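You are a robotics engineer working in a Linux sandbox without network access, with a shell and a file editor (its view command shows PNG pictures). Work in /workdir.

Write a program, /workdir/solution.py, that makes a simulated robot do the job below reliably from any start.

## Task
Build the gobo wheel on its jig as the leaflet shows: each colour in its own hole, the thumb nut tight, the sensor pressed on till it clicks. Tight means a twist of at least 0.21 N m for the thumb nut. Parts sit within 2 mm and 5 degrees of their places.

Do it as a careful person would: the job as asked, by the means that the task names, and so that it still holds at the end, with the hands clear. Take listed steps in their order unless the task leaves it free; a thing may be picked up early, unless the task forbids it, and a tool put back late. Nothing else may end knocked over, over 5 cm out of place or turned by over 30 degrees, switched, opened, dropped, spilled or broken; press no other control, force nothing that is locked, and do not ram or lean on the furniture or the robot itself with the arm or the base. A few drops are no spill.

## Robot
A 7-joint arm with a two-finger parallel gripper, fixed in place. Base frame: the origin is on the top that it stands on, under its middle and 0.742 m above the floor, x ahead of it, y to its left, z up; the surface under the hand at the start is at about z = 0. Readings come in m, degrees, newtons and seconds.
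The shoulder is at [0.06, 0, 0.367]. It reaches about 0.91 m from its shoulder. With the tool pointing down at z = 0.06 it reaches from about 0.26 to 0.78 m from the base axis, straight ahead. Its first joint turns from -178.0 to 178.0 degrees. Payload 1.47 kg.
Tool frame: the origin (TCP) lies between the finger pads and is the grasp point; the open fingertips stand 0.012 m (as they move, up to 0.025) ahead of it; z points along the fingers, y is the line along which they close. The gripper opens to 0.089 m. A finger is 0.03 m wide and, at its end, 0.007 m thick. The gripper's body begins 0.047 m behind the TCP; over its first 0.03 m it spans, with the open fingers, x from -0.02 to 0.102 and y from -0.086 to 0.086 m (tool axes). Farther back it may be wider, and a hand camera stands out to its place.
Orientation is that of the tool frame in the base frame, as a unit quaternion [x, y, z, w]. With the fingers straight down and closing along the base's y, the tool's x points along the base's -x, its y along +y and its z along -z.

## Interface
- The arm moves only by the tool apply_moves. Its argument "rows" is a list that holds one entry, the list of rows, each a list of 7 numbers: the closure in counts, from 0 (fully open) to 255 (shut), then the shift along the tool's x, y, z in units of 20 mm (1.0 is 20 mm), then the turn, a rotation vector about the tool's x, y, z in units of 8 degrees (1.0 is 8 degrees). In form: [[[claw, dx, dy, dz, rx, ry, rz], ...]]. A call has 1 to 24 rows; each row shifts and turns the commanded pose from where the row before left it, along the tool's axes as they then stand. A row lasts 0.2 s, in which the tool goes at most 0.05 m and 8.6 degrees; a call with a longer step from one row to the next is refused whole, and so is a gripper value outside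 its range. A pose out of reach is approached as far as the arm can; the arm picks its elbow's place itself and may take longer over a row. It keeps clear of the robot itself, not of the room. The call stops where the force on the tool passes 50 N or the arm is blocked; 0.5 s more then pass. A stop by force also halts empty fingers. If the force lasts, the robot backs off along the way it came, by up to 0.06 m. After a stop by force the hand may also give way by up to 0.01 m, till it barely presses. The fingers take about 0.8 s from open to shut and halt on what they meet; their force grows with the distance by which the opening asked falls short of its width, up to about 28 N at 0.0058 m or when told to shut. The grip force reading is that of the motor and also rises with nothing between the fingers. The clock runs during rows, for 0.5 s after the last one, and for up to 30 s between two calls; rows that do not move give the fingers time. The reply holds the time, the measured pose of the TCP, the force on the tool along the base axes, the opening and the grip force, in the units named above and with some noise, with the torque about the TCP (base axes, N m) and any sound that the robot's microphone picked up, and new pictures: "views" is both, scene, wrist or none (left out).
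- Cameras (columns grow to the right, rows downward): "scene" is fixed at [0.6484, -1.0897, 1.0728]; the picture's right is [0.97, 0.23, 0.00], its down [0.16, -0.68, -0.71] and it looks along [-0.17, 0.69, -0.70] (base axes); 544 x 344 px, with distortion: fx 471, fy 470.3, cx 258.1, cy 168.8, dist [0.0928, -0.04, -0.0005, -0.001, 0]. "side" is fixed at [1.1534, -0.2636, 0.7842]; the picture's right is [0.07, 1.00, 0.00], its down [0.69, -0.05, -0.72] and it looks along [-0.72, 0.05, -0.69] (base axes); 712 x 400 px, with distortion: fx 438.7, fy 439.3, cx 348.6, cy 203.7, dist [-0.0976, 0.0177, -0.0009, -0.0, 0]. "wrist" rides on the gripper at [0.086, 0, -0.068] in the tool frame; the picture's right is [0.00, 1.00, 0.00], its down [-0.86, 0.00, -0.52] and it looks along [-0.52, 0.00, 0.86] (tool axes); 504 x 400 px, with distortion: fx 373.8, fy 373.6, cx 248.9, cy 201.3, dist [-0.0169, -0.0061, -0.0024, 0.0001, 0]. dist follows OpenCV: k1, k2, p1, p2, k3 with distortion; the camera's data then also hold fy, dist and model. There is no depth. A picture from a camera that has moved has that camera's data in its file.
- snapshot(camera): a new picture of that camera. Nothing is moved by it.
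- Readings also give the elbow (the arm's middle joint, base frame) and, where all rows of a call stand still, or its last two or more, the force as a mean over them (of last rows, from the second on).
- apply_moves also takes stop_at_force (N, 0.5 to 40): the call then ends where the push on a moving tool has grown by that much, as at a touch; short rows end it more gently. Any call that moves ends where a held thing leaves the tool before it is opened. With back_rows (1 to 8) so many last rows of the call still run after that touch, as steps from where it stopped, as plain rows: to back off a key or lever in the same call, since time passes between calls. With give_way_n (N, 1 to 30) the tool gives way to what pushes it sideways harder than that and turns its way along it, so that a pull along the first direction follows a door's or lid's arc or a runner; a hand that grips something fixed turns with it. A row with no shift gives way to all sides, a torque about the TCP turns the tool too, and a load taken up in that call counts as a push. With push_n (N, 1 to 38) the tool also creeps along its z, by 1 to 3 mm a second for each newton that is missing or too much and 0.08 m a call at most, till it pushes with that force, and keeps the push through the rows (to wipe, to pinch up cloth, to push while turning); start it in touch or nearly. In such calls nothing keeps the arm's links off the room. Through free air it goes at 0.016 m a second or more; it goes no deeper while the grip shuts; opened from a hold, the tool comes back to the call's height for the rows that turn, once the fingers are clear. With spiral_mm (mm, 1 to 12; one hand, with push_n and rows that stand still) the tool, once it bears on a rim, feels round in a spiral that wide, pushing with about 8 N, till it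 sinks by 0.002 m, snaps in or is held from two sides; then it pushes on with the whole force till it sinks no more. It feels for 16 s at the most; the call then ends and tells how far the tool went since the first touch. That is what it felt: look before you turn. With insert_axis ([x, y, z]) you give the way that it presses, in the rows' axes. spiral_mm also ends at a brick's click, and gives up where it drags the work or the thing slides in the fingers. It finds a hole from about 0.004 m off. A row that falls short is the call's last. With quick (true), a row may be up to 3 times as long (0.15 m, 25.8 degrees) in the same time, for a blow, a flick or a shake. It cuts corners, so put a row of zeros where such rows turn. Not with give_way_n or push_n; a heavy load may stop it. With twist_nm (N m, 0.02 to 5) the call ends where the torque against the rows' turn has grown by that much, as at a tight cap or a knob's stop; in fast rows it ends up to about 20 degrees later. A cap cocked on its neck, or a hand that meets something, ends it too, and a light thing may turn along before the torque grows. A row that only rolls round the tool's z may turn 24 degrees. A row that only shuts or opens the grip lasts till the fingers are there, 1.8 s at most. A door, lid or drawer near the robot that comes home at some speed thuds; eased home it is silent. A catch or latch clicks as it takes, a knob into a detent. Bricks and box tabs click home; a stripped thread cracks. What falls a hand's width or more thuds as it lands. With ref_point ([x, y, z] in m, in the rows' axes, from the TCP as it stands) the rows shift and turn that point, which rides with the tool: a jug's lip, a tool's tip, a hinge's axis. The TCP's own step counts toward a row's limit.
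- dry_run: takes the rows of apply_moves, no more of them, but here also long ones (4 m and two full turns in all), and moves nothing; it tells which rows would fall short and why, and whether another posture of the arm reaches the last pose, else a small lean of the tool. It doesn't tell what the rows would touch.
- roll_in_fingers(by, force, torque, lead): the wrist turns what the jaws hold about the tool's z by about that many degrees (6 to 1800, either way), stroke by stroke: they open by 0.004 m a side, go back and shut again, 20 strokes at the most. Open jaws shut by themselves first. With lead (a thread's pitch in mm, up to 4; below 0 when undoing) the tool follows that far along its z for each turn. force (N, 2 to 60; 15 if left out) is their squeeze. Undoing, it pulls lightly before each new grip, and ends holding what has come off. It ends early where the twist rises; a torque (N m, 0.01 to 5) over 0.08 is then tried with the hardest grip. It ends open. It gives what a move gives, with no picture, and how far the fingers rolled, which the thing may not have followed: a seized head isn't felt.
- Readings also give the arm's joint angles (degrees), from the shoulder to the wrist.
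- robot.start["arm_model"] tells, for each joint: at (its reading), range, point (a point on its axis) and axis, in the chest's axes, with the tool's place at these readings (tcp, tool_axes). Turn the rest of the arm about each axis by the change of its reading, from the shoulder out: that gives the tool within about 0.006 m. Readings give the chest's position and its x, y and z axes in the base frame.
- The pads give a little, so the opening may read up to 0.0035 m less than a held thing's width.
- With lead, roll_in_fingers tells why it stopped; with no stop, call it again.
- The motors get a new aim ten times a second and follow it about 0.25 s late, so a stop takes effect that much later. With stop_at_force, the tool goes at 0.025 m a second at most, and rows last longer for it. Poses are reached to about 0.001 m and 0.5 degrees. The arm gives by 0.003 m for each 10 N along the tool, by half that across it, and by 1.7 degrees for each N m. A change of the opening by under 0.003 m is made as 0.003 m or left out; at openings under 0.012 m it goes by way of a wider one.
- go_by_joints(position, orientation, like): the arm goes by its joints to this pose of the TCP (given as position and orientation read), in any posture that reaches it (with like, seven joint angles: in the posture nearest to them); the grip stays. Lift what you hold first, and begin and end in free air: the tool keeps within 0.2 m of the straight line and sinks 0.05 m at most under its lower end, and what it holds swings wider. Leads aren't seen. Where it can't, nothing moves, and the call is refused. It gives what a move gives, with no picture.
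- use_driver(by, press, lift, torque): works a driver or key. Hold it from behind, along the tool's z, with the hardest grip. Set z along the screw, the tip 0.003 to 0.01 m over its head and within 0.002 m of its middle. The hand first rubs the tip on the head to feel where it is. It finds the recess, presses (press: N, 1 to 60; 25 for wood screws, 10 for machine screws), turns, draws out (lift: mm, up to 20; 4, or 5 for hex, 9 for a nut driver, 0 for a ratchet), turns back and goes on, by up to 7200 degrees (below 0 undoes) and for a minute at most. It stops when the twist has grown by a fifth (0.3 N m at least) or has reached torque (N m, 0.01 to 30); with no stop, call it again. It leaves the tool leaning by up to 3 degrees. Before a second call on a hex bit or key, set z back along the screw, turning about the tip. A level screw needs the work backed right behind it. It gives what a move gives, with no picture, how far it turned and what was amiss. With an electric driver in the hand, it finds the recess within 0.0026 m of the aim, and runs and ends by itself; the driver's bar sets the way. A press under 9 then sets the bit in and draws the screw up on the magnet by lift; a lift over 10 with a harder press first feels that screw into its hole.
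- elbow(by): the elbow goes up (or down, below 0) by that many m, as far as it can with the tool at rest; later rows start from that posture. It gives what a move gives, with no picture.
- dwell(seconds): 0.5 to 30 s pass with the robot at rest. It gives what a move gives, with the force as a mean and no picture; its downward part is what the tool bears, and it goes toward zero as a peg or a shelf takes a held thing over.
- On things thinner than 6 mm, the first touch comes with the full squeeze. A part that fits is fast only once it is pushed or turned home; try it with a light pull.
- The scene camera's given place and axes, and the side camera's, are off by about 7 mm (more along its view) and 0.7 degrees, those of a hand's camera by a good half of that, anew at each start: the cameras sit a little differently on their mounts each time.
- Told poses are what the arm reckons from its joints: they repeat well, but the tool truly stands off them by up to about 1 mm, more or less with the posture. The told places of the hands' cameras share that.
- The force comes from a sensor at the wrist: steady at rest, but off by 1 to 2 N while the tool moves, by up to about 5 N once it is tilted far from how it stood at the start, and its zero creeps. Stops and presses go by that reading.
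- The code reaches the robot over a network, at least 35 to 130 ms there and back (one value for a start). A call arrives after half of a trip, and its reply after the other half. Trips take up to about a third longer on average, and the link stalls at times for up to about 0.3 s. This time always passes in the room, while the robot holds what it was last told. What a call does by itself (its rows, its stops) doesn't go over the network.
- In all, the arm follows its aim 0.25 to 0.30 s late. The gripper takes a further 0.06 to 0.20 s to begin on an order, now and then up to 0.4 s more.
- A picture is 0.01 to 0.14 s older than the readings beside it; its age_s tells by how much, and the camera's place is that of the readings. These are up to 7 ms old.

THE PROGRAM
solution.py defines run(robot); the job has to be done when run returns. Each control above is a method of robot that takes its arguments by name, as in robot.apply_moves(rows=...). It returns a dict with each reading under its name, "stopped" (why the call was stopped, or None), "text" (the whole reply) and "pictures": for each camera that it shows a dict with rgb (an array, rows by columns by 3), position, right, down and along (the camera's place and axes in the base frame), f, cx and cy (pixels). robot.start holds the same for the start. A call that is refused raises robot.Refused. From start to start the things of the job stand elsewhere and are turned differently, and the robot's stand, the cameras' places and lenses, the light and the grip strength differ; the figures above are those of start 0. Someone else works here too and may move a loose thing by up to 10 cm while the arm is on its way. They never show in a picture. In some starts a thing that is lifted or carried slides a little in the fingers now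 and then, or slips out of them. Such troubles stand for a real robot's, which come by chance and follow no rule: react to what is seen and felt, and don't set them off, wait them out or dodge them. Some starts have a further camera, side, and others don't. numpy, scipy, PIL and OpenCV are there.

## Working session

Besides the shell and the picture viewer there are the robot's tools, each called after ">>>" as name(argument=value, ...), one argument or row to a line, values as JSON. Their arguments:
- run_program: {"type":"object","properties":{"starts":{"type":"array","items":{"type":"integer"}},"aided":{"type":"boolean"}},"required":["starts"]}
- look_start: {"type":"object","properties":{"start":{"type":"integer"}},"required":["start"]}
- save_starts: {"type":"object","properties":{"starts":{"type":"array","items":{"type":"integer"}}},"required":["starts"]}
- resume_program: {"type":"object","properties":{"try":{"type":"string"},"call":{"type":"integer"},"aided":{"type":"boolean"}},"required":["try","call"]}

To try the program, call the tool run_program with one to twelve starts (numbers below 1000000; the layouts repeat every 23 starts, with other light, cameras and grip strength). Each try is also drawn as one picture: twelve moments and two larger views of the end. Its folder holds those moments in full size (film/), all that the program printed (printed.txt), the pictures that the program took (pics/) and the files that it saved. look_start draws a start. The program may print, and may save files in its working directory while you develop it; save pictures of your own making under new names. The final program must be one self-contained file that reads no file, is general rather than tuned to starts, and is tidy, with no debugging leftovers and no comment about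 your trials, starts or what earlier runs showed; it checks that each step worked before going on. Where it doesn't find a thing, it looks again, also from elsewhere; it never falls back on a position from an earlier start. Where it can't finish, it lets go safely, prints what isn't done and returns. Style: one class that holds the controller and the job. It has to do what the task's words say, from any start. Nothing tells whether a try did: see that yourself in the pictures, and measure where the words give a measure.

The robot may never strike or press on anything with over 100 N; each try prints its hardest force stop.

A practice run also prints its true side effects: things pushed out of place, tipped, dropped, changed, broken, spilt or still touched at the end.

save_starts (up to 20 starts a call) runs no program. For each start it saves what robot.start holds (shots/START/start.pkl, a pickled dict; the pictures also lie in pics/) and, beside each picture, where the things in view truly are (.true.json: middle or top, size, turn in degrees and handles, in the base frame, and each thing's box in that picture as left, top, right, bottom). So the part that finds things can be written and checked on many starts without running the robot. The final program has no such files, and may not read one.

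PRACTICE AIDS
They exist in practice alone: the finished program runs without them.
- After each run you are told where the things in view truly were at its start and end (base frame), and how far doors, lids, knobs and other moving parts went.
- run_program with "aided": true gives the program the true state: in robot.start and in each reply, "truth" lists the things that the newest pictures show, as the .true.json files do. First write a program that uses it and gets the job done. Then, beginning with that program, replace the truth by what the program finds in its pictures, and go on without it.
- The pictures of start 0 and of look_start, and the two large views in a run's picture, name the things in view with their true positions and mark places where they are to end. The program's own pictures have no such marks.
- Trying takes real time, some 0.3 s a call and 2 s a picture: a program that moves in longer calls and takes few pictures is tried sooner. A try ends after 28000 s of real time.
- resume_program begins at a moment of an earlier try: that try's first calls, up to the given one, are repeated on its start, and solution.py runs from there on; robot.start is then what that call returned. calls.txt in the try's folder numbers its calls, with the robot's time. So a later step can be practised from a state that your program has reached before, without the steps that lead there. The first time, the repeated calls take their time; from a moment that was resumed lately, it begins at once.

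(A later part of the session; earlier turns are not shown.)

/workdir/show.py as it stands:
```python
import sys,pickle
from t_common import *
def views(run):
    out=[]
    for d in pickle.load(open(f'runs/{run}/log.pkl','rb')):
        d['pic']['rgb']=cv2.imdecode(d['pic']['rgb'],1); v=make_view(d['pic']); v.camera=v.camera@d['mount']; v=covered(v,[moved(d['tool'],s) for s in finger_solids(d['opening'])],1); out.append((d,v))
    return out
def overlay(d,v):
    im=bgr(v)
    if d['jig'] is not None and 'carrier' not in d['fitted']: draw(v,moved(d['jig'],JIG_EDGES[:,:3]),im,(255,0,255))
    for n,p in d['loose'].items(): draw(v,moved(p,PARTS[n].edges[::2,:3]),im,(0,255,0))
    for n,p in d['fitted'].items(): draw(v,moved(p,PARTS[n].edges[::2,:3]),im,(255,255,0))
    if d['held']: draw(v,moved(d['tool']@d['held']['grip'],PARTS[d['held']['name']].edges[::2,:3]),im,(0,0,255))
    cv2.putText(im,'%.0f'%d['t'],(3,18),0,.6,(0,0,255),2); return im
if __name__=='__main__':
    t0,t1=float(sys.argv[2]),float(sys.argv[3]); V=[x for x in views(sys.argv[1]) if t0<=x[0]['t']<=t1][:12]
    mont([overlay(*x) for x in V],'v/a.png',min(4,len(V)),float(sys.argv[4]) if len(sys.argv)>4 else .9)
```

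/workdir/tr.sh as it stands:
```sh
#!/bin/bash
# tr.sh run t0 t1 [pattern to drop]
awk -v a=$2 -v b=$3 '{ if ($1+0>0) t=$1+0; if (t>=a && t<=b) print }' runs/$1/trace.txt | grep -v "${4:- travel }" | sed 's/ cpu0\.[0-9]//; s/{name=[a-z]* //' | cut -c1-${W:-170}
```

>>> run_program(
  starts=[100,101,102,103,104,105,106,107,108,109,110,111],
)

```text
start 100: the program ran to its end; ended at 407 s after 293 calls; force stops 0; side effects: none; picture: runs/016_start100/film.png
truly, at the start (base frame, m): gobo carrier middle [0.018, 0.332, 0.008], turned 60.0 degrees; red gobo middle [0.537, 0.43, 0.009], turned -129.0 degrees; white gobo middle [0.473, 0.294, 0.009], turned 71.0 degrees; green gobo middle [0.497, 0.136, 0.009], turned 3.0 degrees; orange gobo middle [0.421, 0.198, 0.009], turned -33.0 degrees; purple gobo middle [0.543, 0.308, 0.009], turned -117.0 degrees; yellow gobo middle [0.613, -0.014, 0.009], turned 122.0 degrees; blue gobo middle [0.561, 0.194, 0.009], turned 117.0 degrees; pink gobo middle [0.369, 0.139, 0.009], turned 174.0 degrees; retaining disc middle [0.257, 0.32, 0.007], turned -4.0 degrees; nylon collar middle [0.488, 0.242, 0.005], turned 96.0 degrees; thumb nut middle [0.391, 0.051, 0.007], turned 135.0 degrees; index sensor middle [0.624, 0.122, 0.011], turned 164.0 degrees; leaflet middle [0.38, 0.596, 0.133], turned -5.0 degrees
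truly, at the end (base frame, m): gobo carrier middle [0.223, 0.201, 0.066], turned -4.0 degrees; red gobo middle [0.269, 0.234, 0.065], turned -32.0 degrees; white gobo middle [0.238, 0.255, 0.065], turned 59.0 degrees; green gobo middle [0.199, 0.251, 0.065], turned 20.0 degrees; orange gobo middle [0.173, 0.224, 0.065], turned -67.0 degrees; purple gobo middle [0.543, 0.308, 0.009], turned -117.0 degrees; yellow gobo middle [0.682, -0.08, 0.009], turned 126.0 degrees; blue gobo middle [0.229, 0.145, 0.065], turned 111.0 degrees; pink gobo middle [0.263, 0.161, 0.065], turned 139.0 degrees; retaining disc middle [0.257, 0.32, 0.007], turned -4.0 degrees; nylon collar middle [0.488, 0.242, 0.005], turned 96.0 degrees; thumb nut middle [0.391, 0.051, 0.007], turned 135.0 degrees; index sensor middle [0.624, 0.122, 0.011], turned 164.0 degrees
Stopped: yellow could not be fitted. Not done: yellow, purple, disc, collar, nut, sensor.

start 101: the program ran to its end; ended at 661 s after 378 calls; force stops 0; side effects: none; picture: runs/016_start101/film.png
truly, at the start (base frame, m): gobo carrier middle [0.653, 0.315, 0.008], turned -109.0 degrees; red gobo middle [0.295, -0.131, 0.009], turned 108.0 degrees; white gobo middle [0.159, 0.032, 0.009], turned -106.0 degrees; green gobo middle [0.374, -0.095, 0.009], turned -121.0 degrees; orange gobo middle [0.344, -0.01, 0.009], turned -15.0 degrees; purple gobo middle [0.309, 0.067, 0.009], turned 26.0 degrees; yellow gobo middle [0.37, 0.29, 0.009], turned -133.0 degrees; blue gobo middle [0.548, 0.054, 0.009], turned 153.0 degrees; pink gobo middle [0.477, -0.001, 0.009], turned -124.0 degrees; retaining disc middle [0.77, 0.147, 0.007], turned 114.0 degrees; nylon collar middle [0.555, -0.087,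 0.005], turned 75.0 degrees; thumb nut middle [0.243, -0.173, 0.007], turned 104.0 degrees; index sensor middle [0.629, -0.048, 0.011], turned 47.0 degrees
truly, at the end (base frame, m): gobo carrier middle [0.519, 0.159, 0.066], turned -137.0 degrees; red gobo middle [0.513, 0.103, 0.065], turned 138.0 degrees; white gobo middle [0.55, 0.113, 0.065], turned -78.0 degrees; green gobo middle [0.573, 0.144, 0.065], turned -19.0 degrees; orange gobo middle [0.57, 0.182, 0.065], turned 23.0 degrees; purple gobo middle [0.545, 0.21, 0.065], turned -11.0 degrees; yellow gobo middle [0.506, 0.214, 0.065], turned -151.0 degrees; blue gobo middle [0.474, 0.192, 0.065], turned -94.0 degrees; pink gobo middle [0.464, 0.156, 0.065], turned -163.0 degrees; retaining disc middle [0.52, 0.159, 0.081], turned 102.0 degrees; nylon collar middle [0.519, 0.159, 0.092], turned 98.0 degrees; thumb nut middle [0.519, 0.159, 0.104], turned 148.0 degrees; index sensor middle [0.455, 0.1, 0.073], turned -136.0 degrees; leaflet middle [0.683, -0.216, 0.133], turned -144.0 degrees
The gobo wheel is built.

start 102: the program ran to its end; ended at 722 s after 432 calls; force stops 0; side effects: none; picture: runs/016_start102/film.png
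truly, at the start (base frame, m): gobo carrier middle [0.248, 0.094, 0.008], turned -33.0 degrees; red gobo middle [0.707, -0.219, 0.009], turned -29.0 degrees; white gobo middle [0.661, -0.254, 0.009], turned -116.0 degrees; green gobo middle [0.47, -0.355, 0.009], turned 22.0 degrees; orange gobo middle [0.599, -0.056, 0.009], turned -100.0 degrees; purple gobo middle [0.573, -0.229, 0.009], turned -152.0 degrees; yellow gobo middle [0.686, -0.154, 0.009], turned -116.0 degrees; blue gobo middle [0.719, -0.385, 0.009], turned -1.0 degrees; pink gobo middle [0.84, -0.279, 0.009], turned -159.0 degrees; retaining disc middle [0.427, 0.146, 0.007], turned 56.0 degrees; nylon collar middle [0.537, 0.018, 0.005], turned -130.0 degrees; thumb nut middle [0.583, -0.359, 0.007], turned -103.0 degrees; index sensor middle [0.537, -0.085, 0.011], turned 127.0 degrees; leaflet middle [0.798, 0.032, 0.133], turned -43.0 degrees
truly, at the end (base frame, m): gobo carrier middle [0.433, -0.115, 0.066], turned -52.0 degrees; red gobo middle [0.488, -0.126, 0.065], turned -78.0 degrees; white gobo middle [0.483, -0.089, 0.065], turned -166.0 degrees; green gobo middle [0.454, -0.063, 0.065], turned 51.0 degrees; orange gobo middle [0.415, -0.062, 0.065], turned -95.0 degrees; purple gobo middle [0.385, -0.086, 0.065], turned -72.0 degrees; yellow gobo middle [0.378, -0.123, 0.065], turned -177.0 degrees; blue gobo middle [0.395, -0.157, 0.065], turned 3.0 degrees; pink gobo middle [0.431, -0.171, 0.065], turned 136.0 degrees; retaining disc middle [0.433, -0.115, 0.081], turned 9.0 degrees; nylon collar middle [0.432, -0.115, 0.092], turned -141.0 degrees; thumb nut middle [0.433, -0.115, 0.104], turned -74.0 degrees; index sensor middle [0.487, -0.184, 0.073], turned -52.0 degrees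; leaflet middle [0.798, 0.032, 0.133], turned -43.0 degrees
The gobo wheel is built.

start 103: the program ran to its end; ended at 666 s after 382 calls; force stops 0; side effects: none; picture: runs/016_start103/film.png
truly, at the start (base frame, m): gobo carrier middle [0.784, -0.018, 0.008], turned -146.0 degrees; red gobo middle [0.319, -0.19, 0.009], turned 55.0 degrees; white gobo middle [0.464, -0.256, 0.009], turned 106.0 degrees; green gobo middle [0.3, 0.098, 0.009], turned -149.0 degrees; orange gobo middle [0.65, -0.365, 0.009], turned 168.0 degrees; purple gobo middle [0.25, -0.29, 0.009], turned 62.0 degrees; yellow gobo middle [0.143, -0.262, 0.009], turned -70.0 degrees; blue gobo middle [0.321, -0.111, 0.009], turned -26.0 degrees; pink gobo middle [0.591, 0.044, 0.009], turned -144.0 degrees; retaining disc middle [0.746, -0.331, 0.007], turned -67.0 degrees; nylon collar middle [0.562, -0.271, 0.005], turned -139.0 degrees; thumb nut middle [0.402, -0.205, 0.007], turned 141.0 degrees; index sensor middle [0.628, -0.256, 0.011], turned -165.0 degrees
truly, at the end (base frame, m): gobo carrier middle [0.563, -0.128, 0.066], turned -178.0 degrees; red gobo middle [0.522, -0.166, 0.065], turned 62.0 degrees; white gobo middle [0.556, -0.183, 0.065], turned 135.0 degrees; green gobo middle [0.593, -0.175, 0.065], turned -129.0 degrees; orange gobo middle [0.617, -0.145, 0.065], turned -160.0 degrees; purple gobo middle [0.616, -0.107, 0.065], turned 57.0 degrees; yellow gobo middle [0.59, -0.079, 0.065], turned -14.0 degrees; blue gobo middle [0.551, -0.074, 0.065], turned 17.0 degrees; pink gobo middle [0.519, -0.094, 0.065], turned -174.0 degrees; retaining disc middle [0.563, -0.129, 0.081], turned -58.0 degrees; nylon collar middle [0.563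, -0.129, 0.092], turned -107.0 degrees; thumb nut middle [0.563, -0.129, 0.104], turned 161.0 degrees; index sensor middle [0.475, -0.131, 0.073], turned -178.0 degrees
The gobo wheel is built.

start 104: the program ran to its end; ended at 719 s after 429 calls; force stops 0; side effects: none; picture: runs/016_start104/film.png
truly, at the start (base frame, m): gobo carrier middle [0.337, 0.055, 0.008], turned -39.0 degrees; red gobo middle [0.517, -0.276, 0.009], turned -25.0 degrees; white gobo middle [0.756, -0.215, 0.009], turned -142.0 degrees; green gobo middle [0.66, -0.21, 0.009], turned -85.0 degrees; orange gobo middle [0.528, 0.108, 0.009], turned -133.0 degrees; purple gobo middle [0.759, -0.307, 0.009], turned 165.0 degrees; yellow gobo middle [0.591, -0.331, 0.009], turned 169.0 degrees; blue gobo middle [0.722, -0.37, 0.009], turned -148.0 degrees; pink gobo middle [0.66, -0.438, 0.009], turned 26.0 degrees; retaining disc middle [0.432, 0.243, 0.007], turned -64.0 degrees; nylon collar middle [0.683, 0.062, 0.005], turned -121.0 degrees; thumb nut middle [0.642, -0.05, 0.007], turned 104.0 degrees; index sensor middle [0.664, -0.346, 0.011], turned -28.0 degrees
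truly, at the end (base frame, m): gobo carrier middle [0.47, -0.086, 0.066], turned -40.0 degrees; red gobo middle [0.526, -0.087, 0.065], turned -76.0 degrees; white gobo middle [0.513, -0.05, 0.065], turned -163.0 degrees; green gobo middle [0.48, -0.031, 0.065], turned -66.0 degrees; orange gobo middle [0.443, -0.038, 0.065], turned 172.0 degrees; purple gobo middle [0.417, -0.066, 0.065], turned -110.0 degrees; yellow gobo middle [0.418, -0.105, 0.065], turned 136.0 degrees; blue gobo middle [0.442, -0.134, 0.065], turned -142.0 degrees; pink gobo middle [0.479, -0.141, 0.065], turned -18.0 degrees; retaining disc middle [0.47, -0.086, 0.081], turned -100.0 degrees; nylon collar middle [0.47, -0.086, 0.092], turned -101.0 degrees; thumb nut middle [0.47, -0.087, 0.104], turned 123.0 degrees; index sensor middle [0.536, -0.144, 0.073], turned -41.0 degrees
The gobo wheel is built.

start 105: the program ran to its end; ended at 685 s after 374 calls; force stops 0; side effects: none; picture: runs/016_start105/film.png
truly, at the start (base frame, m): gobo carrier middle [0.593, -0.384, 0.008], turned 164.0 degrees; red gobo middle [0.457, 0.114, 0.009], turned -2.0 degrees; white gobo middle [0.216, -0.162, 0.009], turned 175.0 degrees; green gobo middle [0.323, 0.163, 0.009], turned 129.0 degrees; orange gobo middle [0.312, -0.268, 0.009], turned 117.0 degrees; purple gobo middle [0.151, -0.135, 0.009], turned -145.0 degrees; yellow gobo middle [0.342, 0.057, 0.009], turned 0.0 degrees; blue gobo middle [0.373, -0.293, 0.009], turned 157.0 degrees; pink gobo middle [0.28, -0.209, 0.009], turned 169.0 degrees; retaining disc middle [0.41, -0.462, 0.007], turned -57.0 degrees; nylon collar middle [0.536, -0.168, 0.005], turned -80.0 degrees; thumb nut middle [0.43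, -0.034, 0.007], turned 89.0 degrees; index sensor middle [0.285, -0.388, 0.011], turned 8.0 degrees
truly, at the end (base frame, m): gobo carrier middle [0.457, -0.249, 0.066], turned 130.0 degrees; red gobo middle [0.402, -0.239, 0.065], turned -115.0 degrees; white gobo middle [0.409, -0.277, 0.065], turned 173.0 degrees; green gobo middle [0.438, -0.301, 0.065], turned 89.0 degrees; orange gobo middle [0.476, -0.302, 0.065], turned 118.0 degrees; purple gobo middle [0.506, -0.277, 0.065], turned -16.0 degrees; yellow gobo middle [0.513, -0.24, 0.065], turned -81.0 degrees; blue gobo middle [0.493, -0.206, 0.065], turned -83.0 degrees; pink gobo middle [0.457, -0.194, 0.065], turned 128.0 degrees; retaining disc middle [0.457, -0.249, 0.081], turned -50.0 degrees; nylon collar middle [0.457, -0.249, 0.092], turned -151.0 degrees; thumb nut middle [0.457, -0.249, 0.104], turned 56.0 degrees; index sensor middle [0.401, -0.182, 0.073], turned 130.0 degrees; leaflet middle [0.164, -0.508, 0.133], turned 129.0 degrees
The gobo wheel is built.

start 106: the program ran to its end; ended at 170 s after 102 calls; force stops 0; side effects: none; picture: runs/016_start106/film.png
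truly, at the start (base frame, m): gobo carrier middle [0.251, 0.082, 0.008], turned -28.0 degrees; red gobo middle [0.177, -0.593, 0.009], turned 121.0 degrees; white gobo middle [0.067, -0.304, 0.009], turned -60.0 degrees; green gobo middle [0.303, -0.366, 0.009], turned -128.0 degrees; orange gobo middle [0.173, -0.137, 0.01], turned -76.0 degrees; purple gobo middle [0.418, -0.377, 0.009], turned 16.0 degrees; yellow gobo middle [0.323, -0.547, 0.009], turned -71.0 degrees; blue gobo middle [0.1, -0.189, 0.009], turned 159.0 degrees; pink gobo middle [0.197, -0.297, 0.009], turned 137.0 degrees; retaining disc middle [0.437, 0.079, 0.007], turned -159.0 degrees; nylon collar middle [0.438, -0.259, 0.005], turned 38.0 degrees; thumb nut middle [0.408, -0.134, 0.007], turned -164.0 degrees; index sensor middle [0.424, -0.473, 0.011], turned -148.0 degrees
truly, at the end (base frame, m): gobo carrier middle [0.265, -0.147, 0.066], turned -91.0 degrees; red gobo middle [0.177, -0.593, 0.009], turned 121.0 degrees; white gobo middle [0.067, -0.304, 0.009], turned -60.0 degrees; green gobo middle [0.303, -0.366, 0.009], turned -128.0 degrees; orange gobo middle [0.173, -0.137, 0.01], turned -76.0 degrees; purple gobo middle [0.418, -0.377, 0.009], turned 16.0 degrees; yellow gobo middle [0.323, -0.547, 0.009], turned -71.0 degrees; blue gobo middle [0.1, -0.189, 0.009], turned 159.0 degrees; pink gobo middle [0.197, -0.297, 0.009], turned 137.0 degrees; retaining disc middle [0.437, 0.079, 0.007], turned -159.0 degrees; nylon collar middle [0.438, -0.259, 0.005], turned 38.0 degrees; thumb nut middle [0.408, -0.134, 0.007], turned -164.0 degrees; index sensor middle [0.424, -0.473, 0.011], turned -148.0 degrees; leaflet middle [0.624, -0.039, 0.133], turned -83.0 degrees
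Stopped: row 1 steps farther than a row can; nothing moved. Not done: orange, green, white, red, pink, blue, yellow, purple, disc, collar, nut, sensor.

start 107: the program ran to its end; ended at 915 s after 516 calls; force stops 0; side effects: none; picture: runs/016_start107/film.png
truly, at the start (base frame, m): gobo carrier middle [0.672, 0.356, 0.008], turned -134.0 degrees; red gobo middle [0.341, 0.34, 0.009], turned -113.0 degrees; white gobo middle [0.12, 0.265, 0.009], turned 92.0 degrees; green gobo middle [0.371, 0.197, 0.009], turned -154.0 degrees; orange gobo middle [0.285, 0.07, 0.009], turned 130.0 degrees; purple gobo middle [0.233, 0.297, 0.009], turned 21.0 degrees; yellow gobo middle [0.051, 0.294, 0.009], turned 80.0 degrees; blue gobo middle [0.447, 0.145, 0.009], turned -151.0 degrees; pink gobo middle [0.406, 0.392, 0.009], turned -67.0 degrees; retaining disc middle [0.655, 0.134, 0.007], turned 99.0 degrees; nylon collar middle [0.42, 0.004, 0.005], turned -37.0 degrees; thumb nut middle [0.569, 0.117, 0.007], turned -166.0 degrees; index sensor middle [0.315, 0.252, 0.011], turned 15.0 degrees
truly, at the end (base frame, m): gobo carrier middle [0.504, 0.242, 0.066], turned -177.0 degrees; red gobo middle [0.463, 0.204, 0.065], turned 156.0 degrees; white gobo middle [0.497, 0.187, 0.065], turned 9.0 degrees; green gobo middle [0.535, 0.194, 0.065], turned -142.0 degrees; orange gobo middle [0.557, 0.225, 0.065], turned 113.0 degrees; purple gobo middle [0.555, 0.263, 0.065], turned 114.0 degrees; yellow gobo middle [0.529, 0.292, 0.065], turned -27.0 degrees; blue gobo middle [0.492, 0.296, 0.065], turned -29.0 degrees; pink gobo middle [0.46, 0.275, 0.065], turned -146.0 degrees; retaining disc middle [0.504, 0.242, 0.081],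 turned 123.0 degrees; nylon collar middle [0.504, 0.242, 0.092], turned -92.0 degrees; thumb nut middle [0.504, 0.242, 0.104], turned -124.0 degrees; index sensor middle [0.494, 0.441, 0.011], turned -45.0 degrees
Stopped: sensor could not be fitted. Not done: sensor.

start 108: the program ran to its end; ended at 684 s after 387 calls; force stops 0; side effects: none; picture: runs/016_start108/film.png
truly, at the start (base frame, m): gobo carrier middle [0.02, 0.295, 0.008], turned 7.0 degrees; red gobo middle [0.363, 0.103, 0.009], turned -115.0 degrees; white gobo middle [0.181, 0.09, 0.009], turned -174.0 degrees; green gobo middle [0.574, 0.48, 0.009], turned -40.0 degrees; orange gobo middle [0.531, 0.351, 0.009], turned -41.0 degrees; purple gobo middle [0.703, 0.265, 0.009], turned -65.0 degrees; yellow gobo middle [0.475, 0.08, 0.009], turned -100.0 degrees; blue gobo middle [0.424, 0.19, 0.009], turned 59.0 degrees; pink gobo middle [0.38, 0.382, 0.009], turned -126.0 degrees; retaining disc middle [0.207, 0.392, 0.007], turned -80.0 degrees; nylon collar middle [0.029, 0.457, 0.005], turned 71.0 degrees; thumb nut middle [0.487, 0.437, 0.007], turned -52.0 degrees; index sensor middle [0.298, 0.356, 0.011], turned -38.0 degrees; leaflet middle [0.126, 0.614, 0.133], turned 3.0 degrees
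truly, at the end (base frame, m): gobo carrier middle [0.237, 0.234, 0.066], turned 6.0 degrees; red gobo middle [0.277, 0.274, 0.065], turned -144.0 degrees; white gobo middle [0.242, 0.29, 0.065], turned -163.0 degrees; green gobo middle [0.205, 0.279, 0.065], turned -32.0 degrees; orange gobo middle [0.183, 0.248, 0.065], turned -74.0 degrees; purple gobo middle [0.187, 0.21, 0.065], turned 24.0 degrees; yellow gobo middle [0.214, 0.183, 0.065], turned -122.0 degrees; blue gobo middle [0.252, 0.18, 0.065], turned 58.0 degrees; pink gobo middle [0.284, 0.202, 0.065], turned 153.0 degrees; retaining disc middle [0.237, 0.234, 0.081], turned -115.0 degrees; nylon collar middle [0.237, 0.234, 0.092], turned -4.0 degrees; thumb nut middle [0.237, 0.234, 0.104], turned -33.0 degrees; index sensor middle [0.324, 0.241, 0.073], turned 6.0 degrees; leaflet middle [0.126, 0.614, 0.133], turned 3.0 degrees
The gobo wheel is built.

start 109: the program ran to its end; ended at 951 s after 599 calls; force stops 0; side effects: none; picture: runs/016_start109/film.png
truly, at the start (base frame, m): gobo carrier middle [0.712, -0.364, 0.008], turned -174.0 degrees; red gobo middle [0.314, -0.23, 0.009], turned 165.0 degrees; white gobo middle [0.113, -0.169, 0.009], turned 112.0 degrees; green gobo middle [0.277, -0.143, 0.009], turned 19.0 degrees; orange gobo middle [0.365, -0.088, 0.009], turned -169.0 degrees; purple gobo middle [0.236, -0.226, 0.009], turned 110.0 degrees; yellow gobo middle [0.458, 0.112, 0.009], turned 11.0 degrees; blue gobo middle [0.302, 0.147, 0.009], turned -143.0 degrees; pink gobo middle [0.346, -0.301, 0.009], turned 11.0 degrees; retaining disc middle [0.522, -0.5, 0.007], turned -129.0 degrees; nylon collar middle [0.466, -0.384, 0.005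], turned -53.0 degrees; thumb nut middle [0.421, -0.033, 0.007], turned 156.0 degrees; index sensor middle [0.614, -0.078, 0.011], turned -69.0 degrees; leaflet middle [0.25, -0.502, 0.133], turned 136.0 degrees
truly, at the end (base frame, m): gobo carrier middle [0.539, -0.255, 0.066], turned 140.0 degrees; red gobo middle [0.483, -0.255, 0.065], turned 137.0 degrees; white gobo middle [0.496, -0.29, 0.065], turned 172.0 degrees; green gobo middle [0.53, -0.31, 0.065], turned 54.0 degrees; orange gobo middle [0.566, -0.304, 0.065], turned 166.0 degrees; purple gobo middle [0.592, -0.275, 0.065], turned 35.0 degrees; yellow gobo middle [0.592, -0.237, 0.065], turned 171.0 degrees; blue gobo middle [0.568, -0.207, 0.065], turned 169.0 degrees; pink gobo middle [0.53, -0.2, 0.065], turned 14.0 degrees; retaining disc middle [0.54, -0.256, 0.081], turned -100.0 degrees; nylon collar middle [0.539, -0.255, 0.092], turned -43.0 degrees; thumb nut middle [0.54, -0.256, 0.104], turned 115.0 degrees; index sensor middle [0.473, -0.199, 0.073], turned 140.0 degrees; leaflet middle [0.25, -0.502, 0.133], turned 136.0 degrees
LOST yellow 459.3 [0.5147, 0.0742, 0.3778]
LOST sensor 855.9 [0.559, -0.1368, 0.1451]
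The gobo wheel is built.

start 110: the program ran to its end; ended at 741 s after 392 calls; force stops 0; side effects: none; picture: runs/016_start110/film.png
truly, at the start (base frame, m): gobo carrier middle [0.199, 0.267, 0.008], turned 118.0 degrees; red gobo middle [0.528, -0.12, 0.009], turned 133.0 degrees; white gobo middle [0.284, -0.121, 0.009], turned 27.0 degrees; green gobo middle [0.605, -0.346, 0.009], turned 165.0 degrees; orange gobo middle [0.617, -0.201, 0.009], turned 89.0 degrees; purple gobo middle [0.683, -0.055, 0.009], turned 75.0 degrees; yellow gobo middle [0.49, -0.269, 0.009], turned -160.0 degrees; blue gobo middle [0.596, 0.054, 0.009], turned 69.0 degrees; pink gobo middle [0.505, -0.183, 0.009], turned 168.0 degrees; retaining disc middle [0.485, 0.106, 0.007], turned 96.0 degrees; nylon collar middle [0.288, 0.172, 0.005], turned -120.0 degrees; thumb nut middle [0.44, -0.08, 0.007], turned 43.0 degrees; index sensor middle [0.355, -0.267, 0.011], turned -112.0 degrees
truly, at the end (base frame, m): gobo carrier middle [0.343, 0.03, 0.066], turned -43.0 degrees; red gobo middle [0.398, 0.026, 0.065], turned 64.0 degrees; white gobo middle [0.387, 0.063, 0.065], turned 17.0 degrees; green gobo middle [0.356, 0.084, 0.065], turned -166.0 degrees; orange gobo middle [0.317, 0.08, 0.065], turned 67.0 degrees; purple gobo middle [0.291, 0.052, 0.065], turned 116.0 degrees; yellow gobo middle [0.29, 0.014, 0.065], turned 168.0 degrees; blue gobo middle [0.312, -0.016, 0.065], turned 36.0 degrees; pink gobo middle [0.349, -0.026, 0.065], turned 106.0 degrees; retaining disc middle [0.343, 0.03, 0.081], turned 76.0 degrees; nylon collar middle [0.343, 0.031, 0.092], turned -165.0 degrees; thumb nut middle [0.342, 0.03, 0.104],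 turned 64.0 degrees; index sensor middle [0.405, -0.031, 0.073], turned -43.0 degrees; leaflet middle [0.615, 0.318, 0.133], turned -45.0 degrees
LOST purple 342.9 [0.5295, 0.0175, 0.1606]
The gobo wheel is built.

start 111: the program ran to its end; ended at 700 s after 408 calls; force stops 0; side effects: none; picture: runs/016_start111/film.png
truly, at the start (base frame, m): gobo carrier middle [0.843, -0.059, 0.008], turned -165.0 degrees; red gobo middle [0.362, -0.143, 0.009], turned 115.0 degrees; white gobo middle [0.271, -0.166, 0.009], turned -55.0 degrees; green gobo middle [0.253, -0.04, 0.009], turned -27.0 degrees; orange gobo middle [0.629, -0.327, 0.009], turned -43.0 degrees; purple gobo middle [0.173, 0.004, 0.009], turned -69.0 degrees; yellow gobo middle [0.157, -0.232, 0.009], turned -128.0 degrees; blue gobo middle [0.383, -0.398, 0.009], turned -29.0 degrees; pink gobo middle [0.623, -0.058, 0.009], turned -147.0 degrees; retaining disc middle [0.821, -0.268, 0.007], turned 14.0 degrees; nylon collar middle [0.531, -0.339, 0.005], turned 129.0 degrees; thumb nut middle [0.584, -0.262, 0.007], turned -136.0 degrees; index sensor middle [0.255, -0.259, 0.011], turned 66.0 degrees; lamp box middle [0.07, -0.628, 0.065], turned 176.0 degrees
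truly, at the end (base frame, m): gobo carrier middle [0.583, -0.155, 0.066], turned -173.0 degrees; red gobo middle [0.545, -0.196, 0.065], turned 110.0 degrees; white gobo middle [0.58, -0.211, 0.065], turned -10.0 degrees; green gobo middle [0.616, -0.2, 0.065], turned 32.0 degrees; orange gobo middle [0.637, -0.168, 0.065], turned -6.0 degrees; purple gobo middle [0.632, -0.13, 0.065], turned -133.0 degrees; yellow gobo middle [0.605, -0.104, 0.065], turned -72.0 degrees; blue gobo middle [0.566, -0.102, 0.065], turned 46.0 degrees; pink gobo middle [0.536, -0.126, 0.065], turned 126.0 degrees; retaining disc middle [0.582, -0.156, 0.081], turned 6.0 degrees; nylon collar middle [0.582, -0.156, 0.092], turned 146.0 degrees; thumb nut middle [0.582, -0.156, 0.104], turned -66.0 degrees; index sensor middle [0.495, -0.165, 0.073], turned -175.0 degrees
The gobo wheel is built.
```

```bash
cd /workdir; echo ---100; grep -n "yellow" runs/016_start100/trace.txt | head -3 | cut -c1-100; ./tr.sh 016_start100 305 410 | head -70
```

```text
---100
17:  80.0 find_parts [11] -> {'sensor', 'disc', 'orange', 'blue', 'purple', 'collar', 'white', 'carr
19:carrier<17.1 332.9 0.0 y59.3 t0.0> orange<420.1 197.4 0.0 y0.0 t0.0> green<495.1 135.1 0.0 y0.0 t
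166: 283.1 find_parts [view] -> {'sensor', 'yellow'}  cpu0.9
   locate yellow [-0.7094  0.1025] 0.0 0.91
 311.2 feel (680.2 -79.6 33.4 y350.0 t0.0 tw-3) -> False (680.8 -79.6 33.4 y-10.1 t-0.1 tw-3) F[-0.4, -0.4, 0.3] o48.0
   locate yellow [0.0924 0.0709] 0.0 0.84
   HELD yellow [ 1.7202 -0.0246 -1.3563] 1.2 0.86
 313.2 note_grip yellow 0.0320 <680.2 -79.6 0.0 y0.0 t0.0> -> True width=0.0320 grip=<-0.4 -0.1 33.5 y-10.0 t179.7> seen=<1.3 -0.1 32.1 y-10.0 t178.7>} o32.4
 314.7 take_up yellow [350.0000] -> {pose=(680.9 -79.7 33.4 y350.0 t0.0 tw-3) width=0.0320 opening=0.0480 direct=True cost=0.0009}  cpu1.3
 314.7 lower_onto_seat yellow -> False 
   WAY 2 0.064
 318.9 feel (680.4 -80.1 21.6 y-7.4 t0.0 tw0) 4 -> True (680.0 -80.7 33.6 y-7.5 t0.1 tw-0) F[-0.6, -0.4, -0.2] o32.4 foot-55.9
 321.1 let_go -> <679.7 -80.4 0.1 y2.5 t0.5> 
 321.1 set_aside -> None 
 321.1 fit_part yellow -> None  cpu1.9
 323.6 find_parts [view] -> {'yellow'} 
   locate yellow [-0.333   0.5231] 0.0 0.92
 330.9 feel (679.8 -81.0 33.4 y350.0 t0.0 tw-3) -> False (679.8 -80.5 33.6 y-9.9 t0.0 tw-2) F[-0.7, -0.5, 0.4] o48.0
   locate yellow [0.0298 0.1506] 0.0 0.85
   HELD yellow [ 1.5219 -0.0318 -1.1992] 1.1 0.87
 333.6 note_grip yellow 0.0320 <679.8 -81.0 0.0 y0.0 t0.0> -> True width=0.0320 grip=<-0.0 0.1 33.8 y-9.9 t179.7> seen=<1.5 0.1 32.6 y-9.9 t178.8>} o32.4
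 334.9 take_up yellow [350.0000] -> {pose=(680.1 -81.6 33.4 y350.0 t0.0 tw-3) width=0.0320 opening=0.0480 direct=True cost=0.0008}  cpu1.2
 334.9 lower_onto_seat yellow -> False 
   WAY 2 0.064
 339.2 feel (680.1 -79.9 21.9 y-7.4 t0.0 tw-0) 4 -> True (680.3 -80.3 33.9 y-7.5 t-0.1 tw-0) F[-0.7, -0.3, 0.0] o32.4 foot-55.9
 342.2 let_go -> <680.2 -80.1 0.1 y2.4 t0.8> 
 342.2 set_aside -> None 
 342.2 fit_part yellow -> None  cpu1.8
 344.7 find_parts [view] -> {'yellow'} 
   locate yellow [-0.3492  0.0121] 0.0 0.91
 352.1 feel (680.1 -80.8 33.4 y350.0 t0.0 tw-3) -> False (680.5 -80.7 32.6 y-10.0 t0.0 tw-3) F[-0.7, -0.3, 0.1] o48.0
   locate yellow [-0.2303  0.0658] 0.0 0.85
   HELD yellow [ 1.8387 -0.0105 -1.4633] 1.2 0.87
 354.1 note_grip yellow 0.0320 <680.1 -80.8 0.0 y0.0 t0.0> -> True width=0.0320 grip=<-0.5 0.1 32.7 y-10.0 t180.0> seen=<1.4 0.1 31.2 y-10.0 t178.8>} o32.8
 355.4 take_up yellow [350.0000] -> {pose=(680.5 -80.8 33.4 y350.0 t0.0 tw-3) width=0.0320 opening=0.0480 direct=True cost=0.0008}  cpu1.3
 355.4 lower_onto_seat yellow -> False 
   WAY 2 0.063
 359.6 feel (680.5 -80.0 20.7 y-7.4 t0.0 tw-0) 4 -> True (681.2 -79.9 32.9 y-7.7 t0.0 tw-0) F[-1.0, -0.4, 0.5] o32.8 foot-55.8
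 362.0 let_go -> <680.7 -79.9 0.2 y2.3 t0.0> 
 362.0 set_aside -> None 
 362.0 fit_part yellow -> None  cpu1.8
 364.5 find_parts [view] -> {'yellow'} 
   locate yellow [-0.3012  0.0984] 0.0 0.92
 372.1 feel (680.7 -79.9 33.4 y350.0 t0.0 tw-3) -> False (681.0 -79.3 32.9 y-10.1 t0.2 tw-3) F[-0.8, -0.4, 0.1] o48.4
   locate yellow [-0.2845  0.3416] 0.0 0.86
   HELD yellow [ 1.758   0.0088 -1.3838] 1.2 0.88
 374.8 note_grip yellow 0.0320 <680.7 -79.9 0.0 y0.0 t0.0> -> True width=0.0320 grip=<-0.7 0.0 33.3 y-10.1 t179.7> seen=<1.1 0.0 31.9 y-10.1 t179.0>} o32.8
 376.2 take_up yellow [350.0000] -> {pose=(681.0 -80.0 33.4 y350.0 t0.0 tw-3) width=0.0320 opening=0.0480 direct=True cost=0.0009}  cpu1.2
 376.2 lower_onto_seat yellow -> False 
   WAY 2 0.063
 380.3 feel (680.7 -80.1 21.4 y-7.4 t0.0 tw-0) 4 -> True (680.9 -80.1 33.0 y-7.1 t0.1 tw0) F[-1.1, -0.3, 0.3] o32.8 foot-56.3
 383.1 let_go -> <680.3 -80.0 -0.3 y3.0 t0.2> 
 383.1 set_aside -> None 
 383.1 fit_part yellow -> None  cpu1.7
 385.7 find_parts [view] -> {'yellow'} 
   locate yellow [-0.1433  0.04  ] 0.0 0.91
 393.2 feel (680.8 -80.2 33.4 y350.0 t0.0 tw-3) -> False (680.7 -80.2 33.2 y-10.4 t-0.1 tw-3) F[-0.8, -0.5, -0.2] o48.4
   locate yellow [-0.3232  0.0203] 0.0 0.86
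   HELD yellow [ 1.69    0.0008 -1.2571] 1.4 0.88
 395.8 note_grip yellow 0.0320 <680.8 -80.2 0.0 y0.0 t0.0> -> True width=0.0320 grip=<-0.3 0.1 33.0 y-9.9 t179.9> seen=<1.4 0.1 31.7 y-9.9 t178.5>} o32.8
 397.1 take_up yellow [350.0000] -> {pose=(680.9 -80.3 33.4 y350.0 t0.0 tw-3) width=0.0320 opening=0.0480 direct=True cost=0.0009}  cpu1.3
 397.1 lower_onto_seat yellow -> False 
   WAY 2 0.063
 401.3 feel (680.3 -80.0 21.0 y-7.4 t0.0 tw-0) 4 -> True (680.3 -80.0 32.9 y-7.7 t-0.1 tw-0) F[-1.1, -0.6, 0.5] o32.8 foot-56.1
 403.6 let_go -> <680.0 -80.0 -0.1 y2.2 t0.0> 
 403.6 set_aside -> None 
 403.6 fit_part yellow -> None  cpu1.8
Stopped: yellow could not be fitted. Not done: yellow, purple, disc, collar, nut, sensor.
```

```bash
cd /workdir; echo ---106; ./tr.sh 016_start106 125 410 xxx | tail -40; tail -5 runs/016_start106/calls.txt | cut -c1-400
```

```text
---106
 125.5 check_grip view -> True width=0.0386 grip=<-0.3 0.2 30.2 y50.2 t180.0> seen=<0.1 -0.0 29.5 y50.1 t179.9>} o39.5
 130.2 feel (265.9 -146.8 85.2 y-36.4 t0.0 tw-1) 4 -> True (265.3 -146.7 88.8 y-36.5 t0.1 tw-1) F[0.0, -0.2, -1.6] o39.5 foot0.6
 130.2 lower_onto_seat carrier -> True 
 132.3 let_go -> <265.0 -146.6 58.6 y-86.7 t0.2> 
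   locate carrier [-0.0322 -0.1031] -4.3 0.77
 133.1 sits_right carrier view -86.6782 -> True 
 133.1 fit_part carrier -> None  cpu7.5
 138.7 travel (73.4 -220.4 233.9 y-140.4 t-15.0 tw-54) (73.4 -220.4 233.9 y-140.4 t-15.0 tw-54) -> True q[-95, -36, -1, 164, 11, 64, 39]
 144.3 travel (215.2 -187.7 259.6 y-50.4 t0.0 tw0) (215.2 -187.7 259.6 y-50.4 t0.0 tw0) -> True q[-77, -48, 27, 164, 22, 63, -18]
 148.8 travel (274.0 -54.5 233.9 y39.6 t-15.0 tw54) (274.0 -54.5 233.9 y39.6 t-15.0 tw54) -> True q[-66, -67, 61, 161, 40, 78, -85]
 149.6 find_parts [view view view] -> {'white', 'orange', 'blue', 'disc', 'pink'}  cpu2.4
   fallen orange 3 30 <174.2 -137.8 0.9 y0.1 t4.8> 0.77 <170.7 -142.7 23.4 y-120.0 t150.9> 0.62 <170.7 -133.9 23.2 y119.9 t155.8> 0.61 cpu10
Stopped: row 1 steps farther than a row can; nothing moved. Not done: orange, green, white, red, pink, blue, yellow, purple, disc, collar, nut, sensor.
97 149.6 s apply_moves
98 163.0 s elbow
99 164.4 s dry_run
100 168.3 s apply_moves
101 169.9 s apply_moves
```

```bash
cd /workdir; cat state.py; ./tr.sh 016_start100 280 303 xxx | head -30;  echo ---107; ./tr.sh 016_start107 690 800 | head -50; sed -n 17,20p runs/016_start106/trace.txt | cut -c1-900
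```

```text
from show import *
class Fake:
    start=dict(opening=.089,orientation=[0,1,0,0],position=[.4,0,.3],stopped=None)
def state(run,t):
    L=pickle.load(open(f'runs/{run}/log.pkl','rb')); d=min(L,key=lambda d:abs(d['t']-t))
    b=GoboWheelBuilder(Fake())
    for k in ('jig','leaflet','loose','fitted','white','mount','tool','opening'): setattr(b,k,d[k])
    b.aim=b.tool; b.held=d['held'] and SimpleNamespace(**d['held'])
    if 'heights' in L[-1]: b.heights,b.bare=L[-1]['heights'],L[-1]['bare']
    return b,d
def f(x): return "<%.1f %.1f %.1f y%.1f>" % (*(x[:3, 3] * 1000), yaw_of(x))
 282.3 travel (610.3 -12.6 153.4 y0.0 t0.0 tw1) (610.3 -12.6 33.4 y0.0 t0.0 tw1) -> True q[29, 34, -33, 108, 25, 46, -18]
 283.1 find_parts [view] -> {'sensor', 'yellow'} 
 287.0 travel (611.2 -14.6 69.4 y0.0 t0.0 tw2) (611.2 -14.6 33.4 y0.0 t0.0 tw2) -> True q[25, 44, -28, 106, 32, 38, -23]
   locate yellow [-0.1802  0.1939] 0.0 0.91
 291.0 feel (611.1 -14.4 33.4 y0.0 t0.0 tw2) -> False (611.0 -13.9 33.3 y-0.2 t-0.0 tw1) F[-0.6, -0.3, 0.3] o48.4
   locate yellow [0.0115 0.6762] 0.0 0.82
   HELD yellow [ 1.6753  0.0192 -1.3443] 1.1 0.84
 293.0 note_grip yellow 0.0320 <611.1 -14.4 0.0 y0.0 t0.0> -> True width=0.0320 grip=<0.1 0.0 33.6 y-0.2 t179.9> seen=<1.8 0.1 32.3 y-0.2 t178.9>} o32.0
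 294.4 take_up yellow [0.0000] -> {pose=(611.2 -14.6 33.4 y0.0 t0.0 tw2) width=0.0320 opening=0.0480 direct=True cost=0.0003}  cpu1.3
 294.4 lower_onto_seat yellow -> False 
   WAY 2 0.064
 296.3 travel (679.9 -80.0 63.6 y-7.4 t0.0 tw-0) (679.9 -80.0 33.6 y-7.4 t0.0 tw-0) -> True q[15, 56, -29, 85, 33, 47, -19]
 298.9 feel (679.9 -80.0 21.6 y-7.4 t0.0 tw-0) 4 -> True (680.0 -79.6 33.7 y-7.1 t0.3 tw0) F[-0.5, -0.3, 0.7] o32.0 foot-55.9
 301.2 let_go -> <680.3 -79.6 0.1 y-6.9 t0.3> 
 301.2 set_aside -> None 
 301.2 fit_part yellow -> None  cpu1.9
 302.7 travel (680.3 -79.6 153.4 y-6.9 t0.0 tw0) (680.3 -79.6 33.4 y-6.9 t0.0 tw0) -> True q[16, 46, -31, 86, 27, 56, -16]
---107
 720.3 tighten_nut -> True 
 720.3 fit_part nut -> None  cpu1.4
 724.4 find_parts [view] -> {'sensor'} 
   locate sensor [-0.0255  0.2851] -0.2 0.70
 731.1 feel (320.7 252.8 37.8 y104.5 t0.0 tw60) -> False (321.0 253.0 37.3 y104.4 t-0.1 tw60) F[1.0, 0.4, -0.3] o35.3
   locate sensor [ 0.3113 -0.0175] 0.3 0.32
   HELD sensor [ 1.1485 -0.0021 -1.6558] 0.9 0.41
 733.2 note_grip sensor 0.0195 <320.7 252.8 0.0 y14.5 t0.0> -> True width=0.0195 grip=<-0.1 -0.0 37.2 y90.0 t179.9> seen=<1.0 -0.0 35.5 y89.8 t179.2>} o20.0
 734.5 take_up sensor [104.6712] -> {pose=(320.7 252.5 37.8 y104.7 t0.0 tw61) width=0.0195 opening=0.0355 direct=True cost=1.3518} 
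   WAY 4 0.115
   HELD sensor [ 4.207  -0.0002  8.1628] 32.0 0.96
 742.3 check_grip view -> False width=0.0195 grip=<3.4 0.0 44.5 y89.9 t148.1> seen=<5.2 -0.0 43.7 y89.8 t147.2>} o20.0
 742.3 lower_onto_seat sensor -> False 
   WAY 4 0.160
 751.1 feel (481.3 421.3 24.0 y45.0 t32.0 tw-0) 4 -> True (480.4 421.2 37.6 y45.1 t32.1 tw0) F[0.6, 0.0, 0.6] o20.0 foot-60.3
 754.1 let_go -> <499.2 439.9 1.7 y-44.9 t0.2> 
 754.1 set_aside -> None 
 754.1 fit_part sensor -> None  cpu1.9
 756.9 find_parts [view] -> {'sensor'} 
   locate sensor [0.582  0.2655] 0.7 0.66
 763.9 feel (496.9 435.6 37.8 y44.6 t0.0 tw-0) -> False (496.9 435.4 38.6 y44.5 t0.2 tw-0) F[1.4, 0.4, -0.1] o34.7
   locate sensor [ 0.207  -0.4531] -1.2 0.49
   HELD sensor [ 0.2977  0.063  -0.6826] 1.2 0.51
 766.0 note_grip sensor 0.0195 <496.9 435.6 0.0 y-45.4 t0.0> -> True width=0.0195 grip=<-0.3 -0.0 38.9 y90.0 t179.7> seen=<0.0 0.1 38.2 y90.1 t178.6>} o20.0
 767.3 take_up sensor [43.9325] -> {pose=(496.3 435.4 37.8 y43.9 t0.0 tw-1) width=0.0195 opening=0.0355 direct=True cost=0.8987} 
   WAY 4 0.145
   HELD sensor [2.3333 0.039  9.4664] 31.6 0.87
 773.3 check_grip view -> False width=0.0195 grip=<1.7 0.0 48.1 y90.0 t148.2> seen=<2.4 0.1 47.7 y90.1 t147.0>} o20.0
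 773.3 lower_onto_seat sensor -> False 
   WAY 4 0.160
 782.4 feel (480.9 421.0 27.9 y45.0 t32.0 tw-0) 4 -> True (481.8 420.8 39.0 y44.8 t32.2 tw-0) F[1.3, 0.3, 0.2] o20.0 foot-62.8
 784.8 let_go -> <501.0 439.9 -0.8 y-45.1 t0.4> 
 784.8 set_aside -> None 
 784.8 fit_part sensor -> None  cpu2.0
 788.1 find_parts [view] -> {'sensor'} 
   locate sensor [0.2523 0.7501] 1.9 0.68
 795.0 feel (497.4 436.9 37.8 y44.5 t0.0 tw-0) -> False (497.4 437.2 38.1 y44.7 t0.0 tw-0) F[1.2, 1.2, -0.5] o34.7
   locate sensor [-0.2985 -0.2601] 1.5 0.45
   HELD sensor [ 0.544   0.0495 -1.0315] 1.1 0.55
 797.1 note_grip sensor 0.0195 <497.4 436.9 0.0 y-45.5 t0.0> -> True width=0.0195 grip=<-0.5 0.0 38.6 y90.0 t179.9> seen=<0.1 0.0 37.6 y89.9 t178.8>} o20.0
 798.4 take_up sensor [42.5548] -> {pose=(497.2 436.1 37.8 y42.6 t0.0 tw-2) width=0.0195 opening=0.0355 direct=True cost=0.8992} 
   WAY 4 0.145
  68.2 find_parts [11] -> {'red', 'orange', 'purple', 'carrier', 'disc', 'nut', 'green', 'white', 'yellow', 'blue', 'collar', 'sensor', 'pink'}  cpu9.9
  68.2 study_table -> None jig <265.6 -146.8 0.0 y-86.6 t0.0> mount [-1.4273  3.4945  5.1408] [ 0.3393 -0.1986 -0.0351] white [182.1458 175.6692 161.781 ]
carrier<251.2 80.9 0.0 y-28.2 t0.0> orange<173.7 -137.4 0.0 y0.0 t0.0> green<304.3 -367.2 0.0 y0.0 t0.0> white<69.0 -304.3 0.0 y0.0 t0.0> red<178.5 -594.0 0.0 y0.0 t0.0> pink<197.8 -296.8 0.0 y0.0 t0.0> blue<101.8 -189.2 0.0 y0.0 t0.0> yellow<323.9 -547.7 0.0 y0.0 t0.0> purple<419.6 -376.5 0.0 y0.0 t0.0> disc<438.4 78.9 0.0 y21.3 t0.0> collar<438.6 -259.4 0.0 y0.0 t0.0> nut<409.2 -134.4 0.0 y0.0 t0.0> sensor<420.6 -476.1 0.0 y-151.1 t0.0> cpu19.7
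  83.2 travel (275.1 90.4 150.9 y21.8 t-12.0 tw-1) (251.9 81.2 33.5 y21.8 t-12.0 tw-1) -> True q[-17, -22, 45, 165, 22, 45, -15] cpu0.0
```

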